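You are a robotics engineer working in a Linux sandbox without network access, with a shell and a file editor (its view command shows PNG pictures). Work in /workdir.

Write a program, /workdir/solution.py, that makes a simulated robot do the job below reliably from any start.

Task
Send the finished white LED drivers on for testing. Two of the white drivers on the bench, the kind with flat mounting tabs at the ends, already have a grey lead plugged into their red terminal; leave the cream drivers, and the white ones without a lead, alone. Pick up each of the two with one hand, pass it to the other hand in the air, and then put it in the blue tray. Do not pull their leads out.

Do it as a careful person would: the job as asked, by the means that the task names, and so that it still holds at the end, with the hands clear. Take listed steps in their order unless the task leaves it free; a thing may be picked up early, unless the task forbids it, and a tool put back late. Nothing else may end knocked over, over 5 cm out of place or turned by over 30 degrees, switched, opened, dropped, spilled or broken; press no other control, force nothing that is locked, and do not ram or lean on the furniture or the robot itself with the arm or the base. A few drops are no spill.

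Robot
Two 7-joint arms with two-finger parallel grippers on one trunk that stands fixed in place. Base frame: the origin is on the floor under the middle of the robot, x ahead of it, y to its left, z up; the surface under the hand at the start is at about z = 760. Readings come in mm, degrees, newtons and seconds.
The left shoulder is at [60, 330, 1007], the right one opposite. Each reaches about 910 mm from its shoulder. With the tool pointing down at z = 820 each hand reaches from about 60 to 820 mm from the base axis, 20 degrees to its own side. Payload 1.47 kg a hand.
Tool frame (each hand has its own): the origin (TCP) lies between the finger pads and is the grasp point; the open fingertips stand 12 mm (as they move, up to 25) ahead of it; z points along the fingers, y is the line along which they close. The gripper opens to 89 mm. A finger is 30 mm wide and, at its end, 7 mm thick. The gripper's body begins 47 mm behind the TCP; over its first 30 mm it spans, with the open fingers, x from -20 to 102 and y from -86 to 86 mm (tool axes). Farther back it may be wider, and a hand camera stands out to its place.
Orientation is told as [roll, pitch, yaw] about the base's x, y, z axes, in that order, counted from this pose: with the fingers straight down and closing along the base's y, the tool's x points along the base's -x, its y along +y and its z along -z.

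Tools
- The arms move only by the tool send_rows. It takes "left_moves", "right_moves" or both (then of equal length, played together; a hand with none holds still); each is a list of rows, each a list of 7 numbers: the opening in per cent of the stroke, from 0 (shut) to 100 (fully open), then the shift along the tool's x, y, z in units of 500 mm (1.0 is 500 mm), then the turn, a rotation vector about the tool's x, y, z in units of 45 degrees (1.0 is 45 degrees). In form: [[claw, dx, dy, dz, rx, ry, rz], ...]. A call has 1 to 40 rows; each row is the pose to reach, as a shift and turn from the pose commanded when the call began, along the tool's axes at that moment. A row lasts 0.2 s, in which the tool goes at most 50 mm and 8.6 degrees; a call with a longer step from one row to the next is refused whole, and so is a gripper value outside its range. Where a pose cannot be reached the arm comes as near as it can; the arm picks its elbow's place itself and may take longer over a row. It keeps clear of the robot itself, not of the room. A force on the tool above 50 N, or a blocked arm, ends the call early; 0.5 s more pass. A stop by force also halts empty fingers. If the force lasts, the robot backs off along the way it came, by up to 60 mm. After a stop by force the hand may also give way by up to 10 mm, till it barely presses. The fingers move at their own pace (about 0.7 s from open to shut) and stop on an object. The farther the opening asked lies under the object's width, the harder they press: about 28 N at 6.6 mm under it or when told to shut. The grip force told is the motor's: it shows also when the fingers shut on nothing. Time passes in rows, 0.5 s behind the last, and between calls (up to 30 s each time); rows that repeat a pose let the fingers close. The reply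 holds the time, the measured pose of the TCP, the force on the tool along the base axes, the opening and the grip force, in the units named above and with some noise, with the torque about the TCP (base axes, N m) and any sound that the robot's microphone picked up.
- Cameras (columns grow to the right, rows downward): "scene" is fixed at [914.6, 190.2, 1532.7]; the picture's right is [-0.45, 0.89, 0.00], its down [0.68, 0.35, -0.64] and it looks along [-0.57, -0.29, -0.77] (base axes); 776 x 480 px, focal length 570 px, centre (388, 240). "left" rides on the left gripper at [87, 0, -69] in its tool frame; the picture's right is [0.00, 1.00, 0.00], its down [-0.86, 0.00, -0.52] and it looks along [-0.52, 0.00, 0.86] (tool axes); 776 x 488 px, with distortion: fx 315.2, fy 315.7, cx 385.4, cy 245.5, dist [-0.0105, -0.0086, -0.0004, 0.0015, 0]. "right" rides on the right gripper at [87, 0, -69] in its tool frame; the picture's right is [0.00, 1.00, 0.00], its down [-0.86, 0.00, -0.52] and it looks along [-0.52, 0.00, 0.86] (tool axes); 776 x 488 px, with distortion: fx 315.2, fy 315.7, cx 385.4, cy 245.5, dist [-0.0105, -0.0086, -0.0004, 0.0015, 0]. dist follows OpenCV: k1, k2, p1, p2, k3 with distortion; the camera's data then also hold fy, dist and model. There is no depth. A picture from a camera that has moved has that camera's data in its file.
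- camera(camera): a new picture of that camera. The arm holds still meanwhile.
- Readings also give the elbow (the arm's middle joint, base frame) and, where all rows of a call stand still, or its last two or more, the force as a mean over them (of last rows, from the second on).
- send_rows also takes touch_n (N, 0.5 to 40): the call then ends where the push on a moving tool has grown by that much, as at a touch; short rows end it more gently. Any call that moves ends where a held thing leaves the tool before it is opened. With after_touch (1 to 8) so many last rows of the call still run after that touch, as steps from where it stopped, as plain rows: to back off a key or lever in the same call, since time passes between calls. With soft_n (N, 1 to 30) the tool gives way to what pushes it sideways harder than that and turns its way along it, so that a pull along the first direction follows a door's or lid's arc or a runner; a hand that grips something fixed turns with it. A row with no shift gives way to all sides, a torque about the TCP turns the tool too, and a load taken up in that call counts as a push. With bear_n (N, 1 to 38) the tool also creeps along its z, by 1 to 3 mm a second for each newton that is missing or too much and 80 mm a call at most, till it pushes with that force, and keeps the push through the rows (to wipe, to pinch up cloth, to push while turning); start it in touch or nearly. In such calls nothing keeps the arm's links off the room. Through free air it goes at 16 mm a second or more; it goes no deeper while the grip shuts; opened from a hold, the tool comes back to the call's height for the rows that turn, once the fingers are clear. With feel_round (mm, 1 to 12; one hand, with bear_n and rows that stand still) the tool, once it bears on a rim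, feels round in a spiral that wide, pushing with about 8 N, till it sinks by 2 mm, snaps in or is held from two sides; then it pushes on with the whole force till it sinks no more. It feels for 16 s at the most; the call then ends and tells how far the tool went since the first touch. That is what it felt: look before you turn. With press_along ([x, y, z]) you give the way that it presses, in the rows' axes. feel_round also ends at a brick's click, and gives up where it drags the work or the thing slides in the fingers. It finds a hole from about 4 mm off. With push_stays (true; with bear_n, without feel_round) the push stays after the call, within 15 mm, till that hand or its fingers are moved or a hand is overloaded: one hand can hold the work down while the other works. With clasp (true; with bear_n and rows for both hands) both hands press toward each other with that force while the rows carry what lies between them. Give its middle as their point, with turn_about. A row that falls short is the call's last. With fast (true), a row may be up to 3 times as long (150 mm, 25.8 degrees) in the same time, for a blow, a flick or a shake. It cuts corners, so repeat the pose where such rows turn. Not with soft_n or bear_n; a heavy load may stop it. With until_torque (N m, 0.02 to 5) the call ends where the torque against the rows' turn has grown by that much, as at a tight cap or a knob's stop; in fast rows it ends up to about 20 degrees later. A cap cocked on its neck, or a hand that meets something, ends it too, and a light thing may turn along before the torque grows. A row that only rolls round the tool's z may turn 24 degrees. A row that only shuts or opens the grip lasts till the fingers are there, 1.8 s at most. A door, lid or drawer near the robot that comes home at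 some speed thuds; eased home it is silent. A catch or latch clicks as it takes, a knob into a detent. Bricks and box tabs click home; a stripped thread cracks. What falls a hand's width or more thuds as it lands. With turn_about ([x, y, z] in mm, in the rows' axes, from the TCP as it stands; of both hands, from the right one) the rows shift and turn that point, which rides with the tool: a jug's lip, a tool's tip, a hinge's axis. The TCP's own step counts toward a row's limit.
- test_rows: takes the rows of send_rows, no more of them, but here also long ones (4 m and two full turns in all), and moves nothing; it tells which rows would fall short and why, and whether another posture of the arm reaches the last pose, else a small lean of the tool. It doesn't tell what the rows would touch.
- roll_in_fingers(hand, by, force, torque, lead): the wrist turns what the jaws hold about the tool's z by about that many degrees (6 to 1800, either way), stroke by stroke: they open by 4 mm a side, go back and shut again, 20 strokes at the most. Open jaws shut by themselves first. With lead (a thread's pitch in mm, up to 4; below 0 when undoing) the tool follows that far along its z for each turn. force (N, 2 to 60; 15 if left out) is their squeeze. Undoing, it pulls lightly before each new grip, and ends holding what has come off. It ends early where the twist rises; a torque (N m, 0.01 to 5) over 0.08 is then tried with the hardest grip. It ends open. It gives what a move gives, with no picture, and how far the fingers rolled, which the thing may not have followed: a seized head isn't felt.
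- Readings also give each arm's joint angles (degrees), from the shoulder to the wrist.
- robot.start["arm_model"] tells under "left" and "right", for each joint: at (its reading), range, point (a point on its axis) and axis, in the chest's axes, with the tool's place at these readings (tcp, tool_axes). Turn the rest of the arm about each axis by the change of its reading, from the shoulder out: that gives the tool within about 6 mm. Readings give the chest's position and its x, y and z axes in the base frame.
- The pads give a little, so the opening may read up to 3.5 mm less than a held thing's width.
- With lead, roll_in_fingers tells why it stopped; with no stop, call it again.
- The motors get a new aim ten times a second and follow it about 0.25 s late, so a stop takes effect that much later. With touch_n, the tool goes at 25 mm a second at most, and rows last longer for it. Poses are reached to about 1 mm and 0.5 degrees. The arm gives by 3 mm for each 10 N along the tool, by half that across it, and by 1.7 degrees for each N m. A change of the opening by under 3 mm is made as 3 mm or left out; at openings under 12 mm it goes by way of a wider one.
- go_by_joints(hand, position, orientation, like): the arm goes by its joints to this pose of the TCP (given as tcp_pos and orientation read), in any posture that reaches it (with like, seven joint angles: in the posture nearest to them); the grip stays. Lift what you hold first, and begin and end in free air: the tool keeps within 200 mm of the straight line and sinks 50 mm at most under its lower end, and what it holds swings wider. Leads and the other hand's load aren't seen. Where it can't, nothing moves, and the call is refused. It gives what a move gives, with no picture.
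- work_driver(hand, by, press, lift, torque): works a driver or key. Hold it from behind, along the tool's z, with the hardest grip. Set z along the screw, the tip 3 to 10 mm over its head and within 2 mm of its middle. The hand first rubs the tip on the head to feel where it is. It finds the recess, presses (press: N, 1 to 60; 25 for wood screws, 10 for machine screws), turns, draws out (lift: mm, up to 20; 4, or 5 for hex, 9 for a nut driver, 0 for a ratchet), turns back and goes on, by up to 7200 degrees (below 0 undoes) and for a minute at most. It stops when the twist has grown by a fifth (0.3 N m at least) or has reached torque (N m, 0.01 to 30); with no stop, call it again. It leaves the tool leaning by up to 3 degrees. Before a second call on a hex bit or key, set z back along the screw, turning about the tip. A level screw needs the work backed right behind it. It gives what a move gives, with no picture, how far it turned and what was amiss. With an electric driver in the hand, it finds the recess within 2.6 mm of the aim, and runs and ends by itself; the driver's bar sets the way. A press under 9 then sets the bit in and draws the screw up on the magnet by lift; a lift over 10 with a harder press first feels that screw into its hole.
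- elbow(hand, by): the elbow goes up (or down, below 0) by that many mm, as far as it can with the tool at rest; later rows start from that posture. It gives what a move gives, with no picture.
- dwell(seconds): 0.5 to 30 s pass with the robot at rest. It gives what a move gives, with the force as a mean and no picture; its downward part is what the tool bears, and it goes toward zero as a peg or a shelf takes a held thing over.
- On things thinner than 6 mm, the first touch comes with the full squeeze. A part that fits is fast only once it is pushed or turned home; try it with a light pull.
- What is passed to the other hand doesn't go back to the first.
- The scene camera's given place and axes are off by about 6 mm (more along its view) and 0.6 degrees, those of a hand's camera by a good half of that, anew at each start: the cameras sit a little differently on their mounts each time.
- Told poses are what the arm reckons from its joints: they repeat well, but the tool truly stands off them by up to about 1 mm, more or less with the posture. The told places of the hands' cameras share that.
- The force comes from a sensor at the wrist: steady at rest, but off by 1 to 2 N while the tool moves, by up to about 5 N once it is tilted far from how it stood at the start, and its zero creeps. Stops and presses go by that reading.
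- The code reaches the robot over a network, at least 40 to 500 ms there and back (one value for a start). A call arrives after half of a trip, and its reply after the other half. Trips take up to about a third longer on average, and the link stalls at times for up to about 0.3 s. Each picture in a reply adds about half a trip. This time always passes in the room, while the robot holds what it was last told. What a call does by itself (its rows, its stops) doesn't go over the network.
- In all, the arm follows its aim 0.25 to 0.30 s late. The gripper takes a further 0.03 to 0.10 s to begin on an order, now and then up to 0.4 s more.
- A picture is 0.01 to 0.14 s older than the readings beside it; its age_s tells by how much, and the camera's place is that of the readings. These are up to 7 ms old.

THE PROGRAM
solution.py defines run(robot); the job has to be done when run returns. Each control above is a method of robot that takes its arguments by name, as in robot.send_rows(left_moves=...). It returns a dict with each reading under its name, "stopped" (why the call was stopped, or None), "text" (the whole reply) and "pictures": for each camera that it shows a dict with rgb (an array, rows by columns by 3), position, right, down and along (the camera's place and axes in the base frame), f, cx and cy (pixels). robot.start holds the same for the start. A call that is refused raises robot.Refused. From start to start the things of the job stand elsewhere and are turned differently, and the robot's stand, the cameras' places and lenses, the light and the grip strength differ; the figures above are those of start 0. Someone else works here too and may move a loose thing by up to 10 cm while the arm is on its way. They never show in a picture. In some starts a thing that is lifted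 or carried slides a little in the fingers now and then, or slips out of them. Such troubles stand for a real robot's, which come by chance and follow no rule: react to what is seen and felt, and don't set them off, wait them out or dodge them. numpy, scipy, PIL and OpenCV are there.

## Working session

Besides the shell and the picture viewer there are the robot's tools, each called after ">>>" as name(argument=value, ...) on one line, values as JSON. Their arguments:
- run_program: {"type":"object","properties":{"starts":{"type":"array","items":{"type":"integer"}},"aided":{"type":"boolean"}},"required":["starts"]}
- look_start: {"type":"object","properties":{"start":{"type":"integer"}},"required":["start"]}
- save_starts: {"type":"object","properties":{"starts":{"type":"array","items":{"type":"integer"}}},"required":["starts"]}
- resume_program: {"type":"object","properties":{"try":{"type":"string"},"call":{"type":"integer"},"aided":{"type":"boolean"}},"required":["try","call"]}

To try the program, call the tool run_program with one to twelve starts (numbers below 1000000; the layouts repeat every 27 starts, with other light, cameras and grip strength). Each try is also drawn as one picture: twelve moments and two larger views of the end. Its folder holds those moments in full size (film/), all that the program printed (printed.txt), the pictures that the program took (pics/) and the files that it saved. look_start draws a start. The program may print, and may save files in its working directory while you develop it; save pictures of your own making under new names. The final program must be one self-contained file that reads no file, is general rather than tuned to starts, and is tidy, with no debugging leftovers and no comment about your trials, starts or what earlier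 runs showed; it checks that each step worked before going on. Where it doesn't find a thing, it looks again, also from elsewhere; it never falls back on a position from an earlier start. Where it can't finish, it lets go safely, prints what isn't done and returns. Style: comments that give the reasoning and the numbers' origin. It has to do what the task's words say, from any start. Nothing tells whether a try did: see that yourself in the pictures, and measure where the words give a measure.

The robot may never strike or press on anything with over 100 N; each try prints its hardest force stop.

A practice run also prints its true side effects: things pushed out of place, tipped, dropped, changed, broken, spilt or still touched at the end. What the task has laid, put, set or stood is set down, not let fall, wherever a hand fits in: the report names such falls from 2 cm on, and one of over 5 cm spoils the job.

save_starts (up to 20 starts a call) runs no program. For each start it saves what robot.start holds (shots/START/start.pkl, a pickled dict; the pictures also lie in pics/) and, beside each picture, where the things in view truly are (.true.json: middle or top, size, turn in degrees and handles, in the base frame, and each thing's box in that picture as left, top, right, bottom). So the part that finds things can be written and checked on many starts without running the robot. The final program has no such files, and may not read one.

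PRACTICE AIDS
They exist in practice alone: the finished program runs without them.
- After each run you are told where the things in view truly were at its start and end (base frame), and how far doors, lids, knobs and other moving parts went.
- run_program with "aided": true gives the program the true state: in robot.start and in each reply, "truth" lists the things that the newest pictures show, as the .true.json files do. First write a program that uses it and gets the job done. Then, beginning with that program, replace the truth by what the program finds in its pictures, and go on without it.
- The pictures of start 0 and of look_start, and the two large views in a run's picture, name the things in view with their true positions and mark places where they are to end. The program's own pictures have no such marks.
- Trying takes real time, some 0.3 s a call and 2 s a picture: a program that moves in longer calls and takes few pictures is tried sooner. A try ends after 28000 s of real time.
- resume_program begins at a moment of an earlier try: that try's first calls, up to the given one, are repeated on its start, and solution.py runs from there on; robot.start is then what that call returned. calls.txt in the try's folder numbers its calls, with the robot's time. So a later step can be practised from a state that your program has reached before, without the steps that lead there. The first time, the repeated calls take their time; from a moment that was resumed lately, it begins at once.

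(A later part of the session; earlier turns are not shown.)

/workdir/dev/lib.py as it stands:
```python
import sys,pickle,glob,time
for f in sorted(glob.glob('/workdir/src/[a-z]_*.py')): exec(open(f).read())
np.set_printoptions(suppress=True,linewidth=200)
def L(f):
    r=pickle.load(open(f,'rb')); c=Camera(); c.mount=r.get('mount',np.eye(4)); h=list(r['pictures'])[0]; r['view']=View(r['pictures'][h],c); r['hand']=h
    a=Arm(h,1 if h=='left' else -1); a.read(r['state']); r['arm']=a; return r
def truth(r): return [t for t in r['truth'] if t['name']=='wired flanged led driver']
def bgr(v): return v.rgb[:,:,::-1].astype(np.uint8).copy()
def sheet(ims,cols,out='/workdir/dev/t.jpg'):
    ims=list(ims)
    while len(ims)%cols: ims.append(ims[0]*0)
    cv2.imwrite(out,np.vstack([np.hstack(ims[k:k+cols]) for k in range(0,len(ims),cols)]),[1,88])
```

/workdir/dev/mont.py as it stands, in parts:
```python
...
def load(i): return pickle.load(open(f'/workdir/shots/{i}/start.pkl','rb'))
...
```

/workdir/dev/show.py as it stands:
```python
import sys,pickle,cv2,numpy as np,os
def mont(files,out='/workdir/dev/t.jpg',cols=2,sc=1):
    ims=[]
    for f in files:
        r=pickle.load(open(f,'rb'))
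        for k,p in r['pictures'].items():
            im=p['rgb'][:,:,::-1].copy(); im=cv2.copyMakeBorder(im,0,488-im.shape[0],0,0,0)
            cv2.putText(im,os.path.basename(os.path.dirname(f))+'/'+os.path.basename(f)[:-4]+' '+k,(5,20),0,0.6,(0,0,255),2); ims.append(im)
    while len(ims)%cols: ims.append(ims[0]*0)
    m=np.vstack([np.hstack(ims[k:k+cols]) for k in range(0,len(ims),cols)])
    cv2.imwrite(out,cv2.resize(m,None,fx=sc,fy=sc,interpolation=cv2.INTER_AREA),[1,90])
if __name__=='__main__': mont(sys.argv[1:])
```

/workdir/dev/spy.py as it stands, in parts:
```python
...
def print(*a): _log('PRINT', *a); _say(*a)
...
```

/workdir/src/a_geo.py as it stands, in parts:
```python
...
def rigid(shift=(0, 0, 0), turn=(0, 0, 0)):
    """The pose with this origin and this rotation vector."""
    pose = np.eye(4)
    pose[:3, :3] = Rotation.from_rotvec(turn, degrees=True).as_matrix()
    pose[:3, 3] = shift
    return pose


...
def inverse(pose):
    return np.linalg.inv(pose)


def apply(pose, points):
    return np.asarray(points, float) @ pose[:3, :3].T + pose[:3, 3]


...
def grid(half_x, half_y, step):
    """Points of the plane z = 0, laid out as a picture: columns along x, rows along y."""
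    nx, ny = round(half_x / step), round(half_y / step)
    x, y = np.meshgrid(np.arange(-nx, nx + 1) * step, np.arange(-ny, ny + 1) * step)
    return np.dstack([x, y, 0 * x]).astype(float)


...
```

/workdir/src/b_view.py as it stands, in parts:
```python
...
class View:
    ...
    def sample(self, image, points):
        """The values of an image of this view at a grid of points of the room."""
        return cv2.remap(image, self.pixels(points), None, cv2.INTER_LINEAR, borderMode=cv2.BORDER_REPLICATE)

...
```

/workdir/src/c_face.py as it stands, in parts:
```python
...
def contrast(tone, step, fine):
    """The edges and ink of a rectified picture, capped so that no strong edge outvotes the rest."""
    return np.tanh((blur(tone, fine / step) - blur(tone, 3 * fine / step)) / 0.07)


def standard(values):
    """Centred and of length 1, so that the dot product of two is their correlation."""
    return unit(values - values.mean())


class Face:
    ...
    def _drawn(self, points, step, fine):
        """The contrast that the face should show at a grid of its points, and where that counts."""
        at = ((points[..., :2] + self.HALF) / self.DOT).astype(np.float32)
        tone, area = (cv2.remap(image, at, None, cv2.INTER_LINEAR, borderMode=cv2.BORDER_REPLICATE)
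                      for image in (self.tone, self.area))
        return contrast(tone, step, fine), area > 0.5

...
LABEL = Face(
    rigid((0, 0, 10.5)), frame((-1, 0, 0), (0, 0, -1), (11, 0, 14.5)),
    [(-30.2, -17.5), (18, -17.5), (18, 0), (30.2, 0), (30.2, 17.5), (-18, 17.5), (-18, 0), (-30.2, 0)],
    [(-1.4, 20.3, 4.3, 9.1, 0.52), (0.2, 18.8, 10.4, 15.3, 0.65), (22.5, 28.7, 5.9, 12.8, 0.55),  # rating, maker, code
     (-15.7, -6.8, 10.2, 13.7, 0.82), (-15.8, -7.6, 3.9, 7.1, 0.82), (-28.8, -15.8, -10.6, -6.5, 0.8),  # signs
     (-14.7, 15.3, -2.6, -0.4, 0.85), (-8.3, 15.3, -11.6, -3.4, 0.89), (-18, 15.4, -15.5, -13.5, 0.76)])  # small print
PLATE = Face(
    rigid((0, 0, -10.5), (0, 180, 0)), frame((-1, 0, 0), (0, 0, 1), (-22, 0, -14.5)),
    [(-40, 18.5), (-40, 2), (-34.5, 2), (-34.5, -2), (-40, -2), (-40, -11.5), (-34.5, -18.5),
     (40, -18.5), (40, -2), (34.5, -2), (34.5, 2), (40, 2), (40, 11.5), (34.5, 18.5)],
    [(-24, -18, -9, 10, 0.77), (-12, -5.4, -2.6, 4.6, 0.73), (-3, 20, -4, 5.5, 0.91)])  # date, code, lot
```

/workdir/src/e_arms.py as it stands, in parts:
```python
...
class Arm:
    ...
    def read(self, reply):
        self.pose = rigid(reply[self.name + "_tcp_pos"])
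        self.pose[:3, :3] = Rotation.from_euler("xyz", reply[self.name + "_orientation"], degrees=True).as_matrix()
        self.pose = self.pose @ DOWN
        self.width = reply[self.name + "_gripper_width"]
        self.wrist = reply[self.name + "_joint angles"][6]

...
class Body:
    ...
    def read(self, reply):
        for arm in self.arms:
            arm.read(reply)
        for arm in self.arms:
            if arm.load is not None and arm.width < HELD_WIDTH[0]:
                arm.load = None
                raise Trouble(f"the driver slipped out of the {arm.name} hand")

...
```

```bash
cd /workdir; cut -c1-170 runs/012_start7/log.txt | sed -n '46,200p' | sed 's/ J\[[^]]*\]*//; s/deliver>//'; echo; grep -n "PRINT\|feel_load" -A3 runs/012_start12/log.txt | cut -c1-140 | head -40
```

```text
#34 t=54.9 send pick>rise l[521.4, 159.9, 949.8][0.0, -0.0, 134.0] w35.7 
#35 t=57.1 send hand_over l[540.8, -0.7, 979.0][-0.0, -0.0, -180.0] w35.7 r[540.6, -309.9, 980.2][0.0, -0.0, 180.0] w54.8 J[118, -4,
#36 t=60.1 send hand_over l[539.9, -53.5, 980.9][80.0, 0.0, -180.0] w31.3 r[568.7, -176.4, 980.5][-80.0, 0.0, -180.0] w54.8 J[115
PRINT Trouble: the driver slipped out of the left hand
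#37 t=61.5 send regroup>grip l[540.0, -53.3, 980.8][80.0, 0.0, -180.0] w44.3 
#38 t=62.7 send regroup l[539.3, 5.5, 991.8][80.0, 0.0, -180.0] w44.3 r[568.6, -235.9, 991.3][-80.0, 0.0, -180.0] w54.8 J[109, -4
#39 t=65.9 send regroup l[400.9, 400.2, 999.5][0.0, 0.0, -180.0] w44.3 r[400.1, -400.0, 999.0][0.0, 0.0, 180.0] w54.8 J[96, 50,
#40 t=69.0 send regroup>find_again>survey r[539.4, -52.5, 980.7][-0.0, -0.0, 180.0] w88.8 
#41 pic 13_r regroup>find_again>survey
#42 t=72.5 send regroup>find_again>survey r[540.3, -53.7, 980.3][0.0, 0.0, -90.0] w88.8 
#43 pic 14_r regroup>find_again>survey
#44 t=75.8 send regroup>find_again>survey r[540.1, -53.4, 980.4][0.0, -0.0, 0.0] w88.8 
#45 pic 15_r regroup>find_again>survey
     tray ([584.9, -303.7], np.float64(115.3))
     tray ([584.9, -303.7], np.float64(115.3))
     seen LABEL [556.0, -227.5, 718.6] hd -152 tilt 25 m 0.67 lead 0.0 err [2.0, -46.5, -51.4]
     seen LABEL [632.1, 223.8, 769.3] hd 58 tilt 1 m 0.92 lead 0.07 err [0.1, 1.8, -0.7]
     seen LABEL [564.6, -196.6, 742.9] hd -146 tilt 13 m 0.74 lead 0.11 err [10.6, -15.6, -27.1]
#46 t=89.4 send pick>park r[466.5, -234.1, 990.7][0.0, 0.0, -94.0] w88.8 
#47 t=92.6 send pick>park r[398.6, -400.2, 1000.2][0.0, 0.0, 180.0] w88.8 
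#48 t=97.0 send pick>close_in l[532.5, -185.1, 949.8][12.0, 3.0, -146.0] w44.3 
#49 t=98.4 send pick>close_in l[534.3, -183.7, 863.9][12.0, 4.0, -146.0] w44.3 
#50 t=99.3 send pick>close_in l[534.8, -185.1, 863.3][12.0, 4.0, -146.0] w44.3 
#51 pic 16_l pick>close_in>look_again
     seen LABEL [551.2, -184.7, 765.2] hd -147 tilt 5 m 0.75 lead 0.14 err [-2.8, -3.7, -4.8]
#52 t=102.0 send pick>close_in>rise l[535.0, -184.0, 950.4][13.0, 3.0, -146.0] w44.3 
#53 t=103.5 send pick>close_in l[538.8, -189.4, 949.6][2.0, 1.0, -147.0] w44.3 
#54 t=104.7 send pick>close_in l[540.9, -189.9, 894.4][0.0, 0.0, -147.0] w44.3 
#55 t=105.7 send pick>close_in l[541.0, -190.0, 894.7][0.0, 0.0, -147.0] w44.3 
#56 pic 17_l pick>close_in>look_again
     seen LABEL [551.8, -183.0, 767.0] hd -148 tilt 2 m 0.83 lead 0.17 err [-2.2, -2.0, -3.0]
#57 t=109.5 send pick>close_in l[542.4, -188.7, 825.3][-0.0, 0.0, -147.0] w44.3 
#58 pic 18_l pick>close_in>look_again
     seen LABEL [551.7, -182.4, 769.2] hd -148 tilt 2 m 0.79 lead 0.1 err [-2.3, -1.4, -0.8]
#59 t=110.7 send pick l[543.8, -190.1, 822.0][1.0, 0.0, -148.0] w45.1 
#60 t=111.7 send pick l[542.1, -190.2, 816.4][0.0, 0.0, -148.0] w46.4 
#61 t=112.8 send pick l[540.4, -187.7, 809.1][-0.0, -0.0, -148.0] w45.1 stopped in row 1 (left hand): the force on the tool chan
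PRINT Trouble: there is no room for the fingers beside the driver
#62 t=114.0 send regroup l[541.8, -187.3, 870.0][-0.0, -0.0, -148.0] w44.3 
#63 t=115.1 send regroup>rise l[540.1, -185.8, 905.5][-1.0, -0.0, -148.0] w44.3 
#64 t=116.1 send regroup>rise l[539.4, -185.5, 909.5][-0.0, -1.0, -148.0] w44.3 
PRINT Not done: the left arm did not get where it should (out of reach)
END cpu 26

51:#38 pic 13_l deliver>hand_over>feel_load
52-     seen LABEL [489.4, -78.0, 980.7] hd -179 tilt 93 m 0.65 lead 0.0 err [-0.6, -1.0, 0.7]
53-#39 t=85.3 send deliver>hand_over r[513.0, -121.4, 979.5][-90.0, 0.0, -180.0] w54.9 J[-76, 87, 86, 131, 5, 35, -8] 
54-#40 t=87.6 send deliver>hand_over r[511.6, -90.3, 979.4][-90.0, 0.0, -180.0] w54.9 J[-72, 88, 86, 132, 6, 30, -8] 
--
71:PRINT True
72-#54 t=112.7 send deliver>pick>park>rise r[455.8, -340.4, 950.1][0.0, 0.0, -136.0] w44.8 J[-103, 40, 113, 131, -38, 71, -14] 
73-#55 t=115.1 send deliver>pick>park r[400.5, -400.6, 999.8][0.0, 0.0, -180.0] w44.8 J[-125, 45, 129, 133, -33, 80, 19] 
74-#56 t=119.8 send deliver>pick>close_in l[539.2, 231.5, 950.3][0.0, 0.0, 58.0] w44.8 J[1, 4, 10, 114, 0, 61, -110] 
--
88:#68 pic 19_l deliver>hand_over>feel_load
89-     seen LABEL [520.9, -80.3, 981.8] hd -177 tilt 90 m 0.58 lead 0.0 err [-1.1, -2.3, 0.8]
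90-#69 t=147.0 send deliver>hand_over r[540.9, -120.0, 980.5][-90.0, 0.0, 180.0] w54.9 J[-71, 81, 85, 125, 16, 38, -14] 
91-#70 t=149.4 send deliver>hand_over r[542.2, -89.3, 980.7][-90.0, 0.0, 180.0] w54.9 J[-67, 81, 85, 125, 16, 33, -15] 
--
108:PRINT True
109-#84 t=176.6 send park>rise r[501.8, -427.1, 950.8][0.0, 0.0, 45.0] w44.4 J[-113, 8, 104, 121, -9, 61, 130] 
110-#85 t=181.6 send park r[399.4, -399.8, 999.4][0.0, 0.0, 180.0] w44.4 J[-114, 55, 125, 132, -42, 88, 28] 
111-END cpu 16
```

View /workdir/runs/012_start7/film.png

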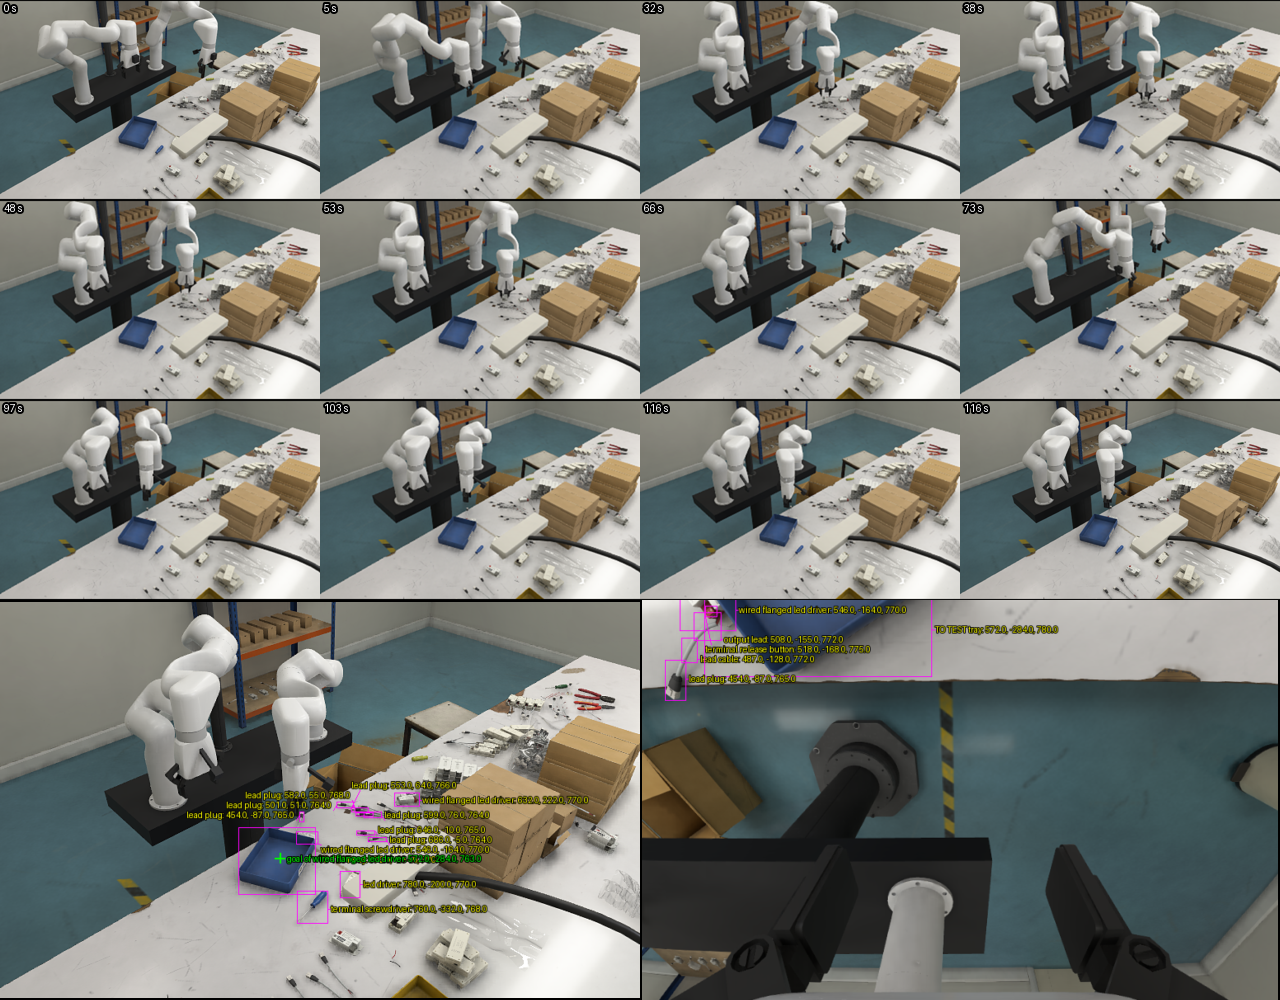

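```bash
cd /workdir
python3 dev/show.py runs/012_start12/13_l.pkl runs/012_start12/14_r.pkl runs/012_start7/17_l.pkl runs/012_start12/15_r.pkl
```

```text
(no output)
```

View /workdir/dev/t.jpg

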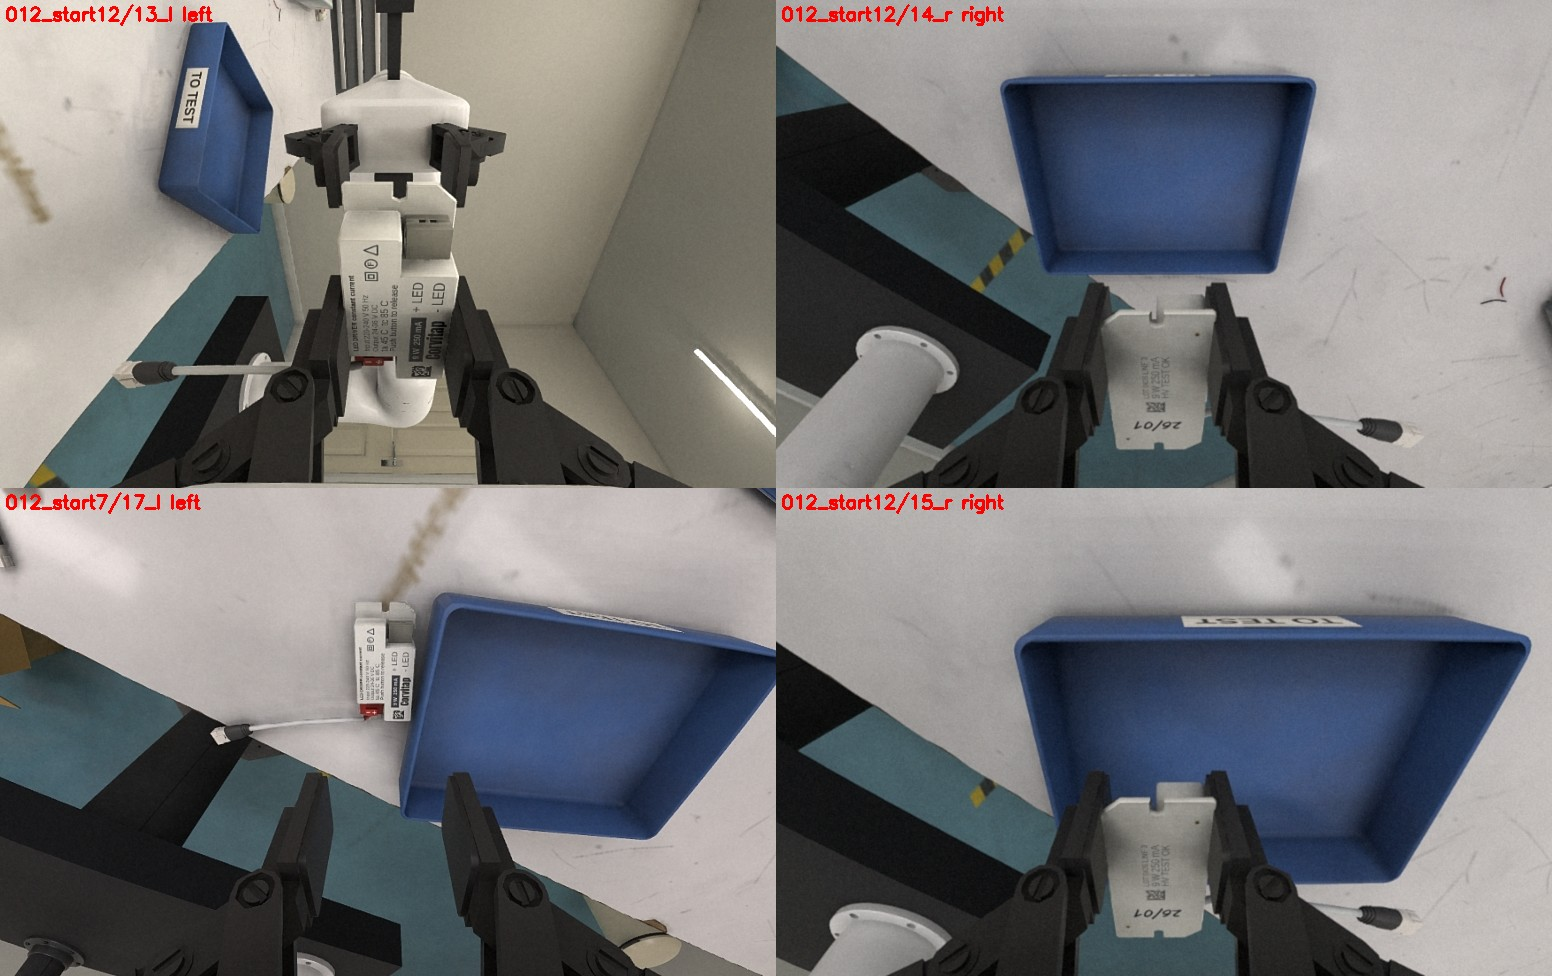

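```bash
cd /workdir; cat > dev/inhand.py <<'E'
exec(open('/workdir/dev/lib.py').read())
def hold(face, view, tool, load, erode):
    step, fine = 1.0, 1.1
    points = grid(*(abs(face.outline).max(axis=0) + 4), step)
    wanted, area = face._drawn(points, step, fine)
    if erode: area = cv2.erode(area.astype(np.uint8), np.ones((erode, erode)))>0
    wanted = standard(wanted[area])
    def slid(m): return rigid((m[0],0,m[1]))@rigid(load[:3,3],(0,m[2],0))@rigid(-load[:3,3])@load
    def miss(m): return -standard(contrast(view.sample(view.tone, apply(tool@slid(m)@face.place, points)), step, fine)[area])@wanted
    t=time.time()
    c=list(itertools.product(np.arange(-10,11,2),np.arange(-4,17,2),(-12,0,12)))
    f=min(c,key=miss)
    r=minimize(miss,f,method='Nelder-Mead',options={'initial_simplex':f+np.vstack([(0,0,0),np.diag([1,1,4])]),'xatol':0.1,'fatol':np.inf})
    return r.x,-r.fun,slid(r.x),time.time()-t
if __name__=='__main__':
  for f in sorted(glob.glob('runs/01[12]*/*.pkl')):
    r=L(f)
    if not ('feel_load' in r['where'] or r['where'].endswith('place')): continue
    face=LABEL if r['hand']=='left' else PLATE; tool=r['arm'].pose; load=inverse(face.grip)
    t=min(truth(r),key=lambda t:np.linalg.norm(t['centre']-tool[:3,3])); tr=apply(inverse(tool),t['centre'])-load[:3,3]
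    s=f[5:]+' true '+str(tr.round(1))
    for e in (0,9):
        for pert in ((0,0,0),(3,-7,-8)):
            l0=rigid((pert[0],0,pert[1]))@rigid(load[:3,3],(0,pert[2],0))@rigid(-load[:3,3])@load
            m,sc,_,dt=hold(face,r['view'],tool,l0,e); s+=f' | {(m+pert).round(1)} {sc:.2f}'
    print(s,round(dt,1))
E
python3 dev/inhand.py
```

```text
011_start3/13_l.pkl true [1.8 0.3 1.2] | [ 1.7  0.5 -2.4] 0.56 | [ 1.6  0.5 -2.3] 0.56 | [ 6.3 -3.8  2.2] 0.72 | [ 6.2 -3.6  2.1] 0.72 0.1
011_start3/14_r.pkl true [ 1.4 -0.  -0.3] | [-0.7  1.  -1.9] 0.73 | [-0.7  1.  -1.9] 0.73 | [ 0.5 -0.  -1. ] 0.75 | [ 0.6 -0.1 -0.9] 0.75 0.2
011_start3/15_r.pkl true [ 1.4 -0.1 -0.3] | [ 4.5 -2.5 -0. ] 0.70 | [ 1.9 -0.8 -1.2] 0.70 | [ 3.  -1.7 -0.1] 0.73 | [ 3.1 -1.8  0.1] 0.73 0.2
011_start3/19_l.pkl true [ 0.4 -0.2  1.6] | [-0.9  1.7 -2.7] 0.61 | [-0.8  1.7 -2.5] 0.61 | [ 3.  -1.9  0.5] 0.78 | [ 2.9 -1.8  0.4] 0.78 0.1
011_start3/20_r.pkl true [0.4 0.  0.1] | [ 1.1  0.4 -0.9] 0.62 | [ 1.1  0.5 -1. ] 0.62 | [ 1.5 -0.1  0. ] 0.74 | [ 1.5 -0.1  0. ] 0.74 0.2
011_start3/21_r.pkl true [1.6 0.5 0.1] | [ 2.1  0.3 -0.6] 0.71 | [ 1.2  0.9 -1. ] 0.71 | [ 2.3 -0.2 -0.1] 0.80 | [ 2.1 -0.1 -0.2] 0.81 0.2
012_start12/13_l.pkl true [-0.4  0.6  1.4] | [ 0.2  2.  -2.7] 0.57 | [-0.   2.2 -2.9] 0.57 | [ 4.3 -2.3  2.1] 0.76 | [ 4.4 -2.3  2.2] 0.76 0.1
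012_start12/14_r.pkl true [-0.5 -0.3 -0.3] | [ 0.2 -0.6 -1.7] 0.83 | [ 1.5 -1.5 -1.1] 0.83 | [ 2.3 -2.2 -0.8] 0.86 | [ 2.5 -2.4 -0.7] 0.86 0.2
012_start12/15_r.pkl true [-0.6  0.3 -0.6] | [-0.5 -0.8 -1.7] 0.84 | [-0.5 -0.8 -1.7] 0.84 | [ 3.5 -3.8 -0.1] 0.88 | [ 3.4 -3.7 -0.1] 0.88 0.2
012_start12/19_l.pkl true [2.2 0.4 3.9] | [ 5.4  3.  -4.1] 0.55 | [ 5.4  3.  -4. ] 0.55 | [ 9.  -0.7  0.9] 0.73 | [ 9.  -0.8  1.2] 0.73 0.1
012_start12/20_r.pkl true [ 3.2 -0.  -1.6] | [ 1.3 -2.3  4.5] 0.80 | [ 1.3 -2.3  4.5] 0.80 | [ 2.3 -3.2  5.2] 0.85 | [ 2.3 -3.2  5.3] 0.85 0.2
012_start12/21_r.pkl true [ 3.3 -0.8 -2. ] | [ 1.8 -2.5  4.4] 0.79 | [ 2.  -2.6  4.5] 0.79 | [ 2.5 -3.4  5.3] 0.84 | [ 2.5 -3.4  5.3] 0.84 0.2
```

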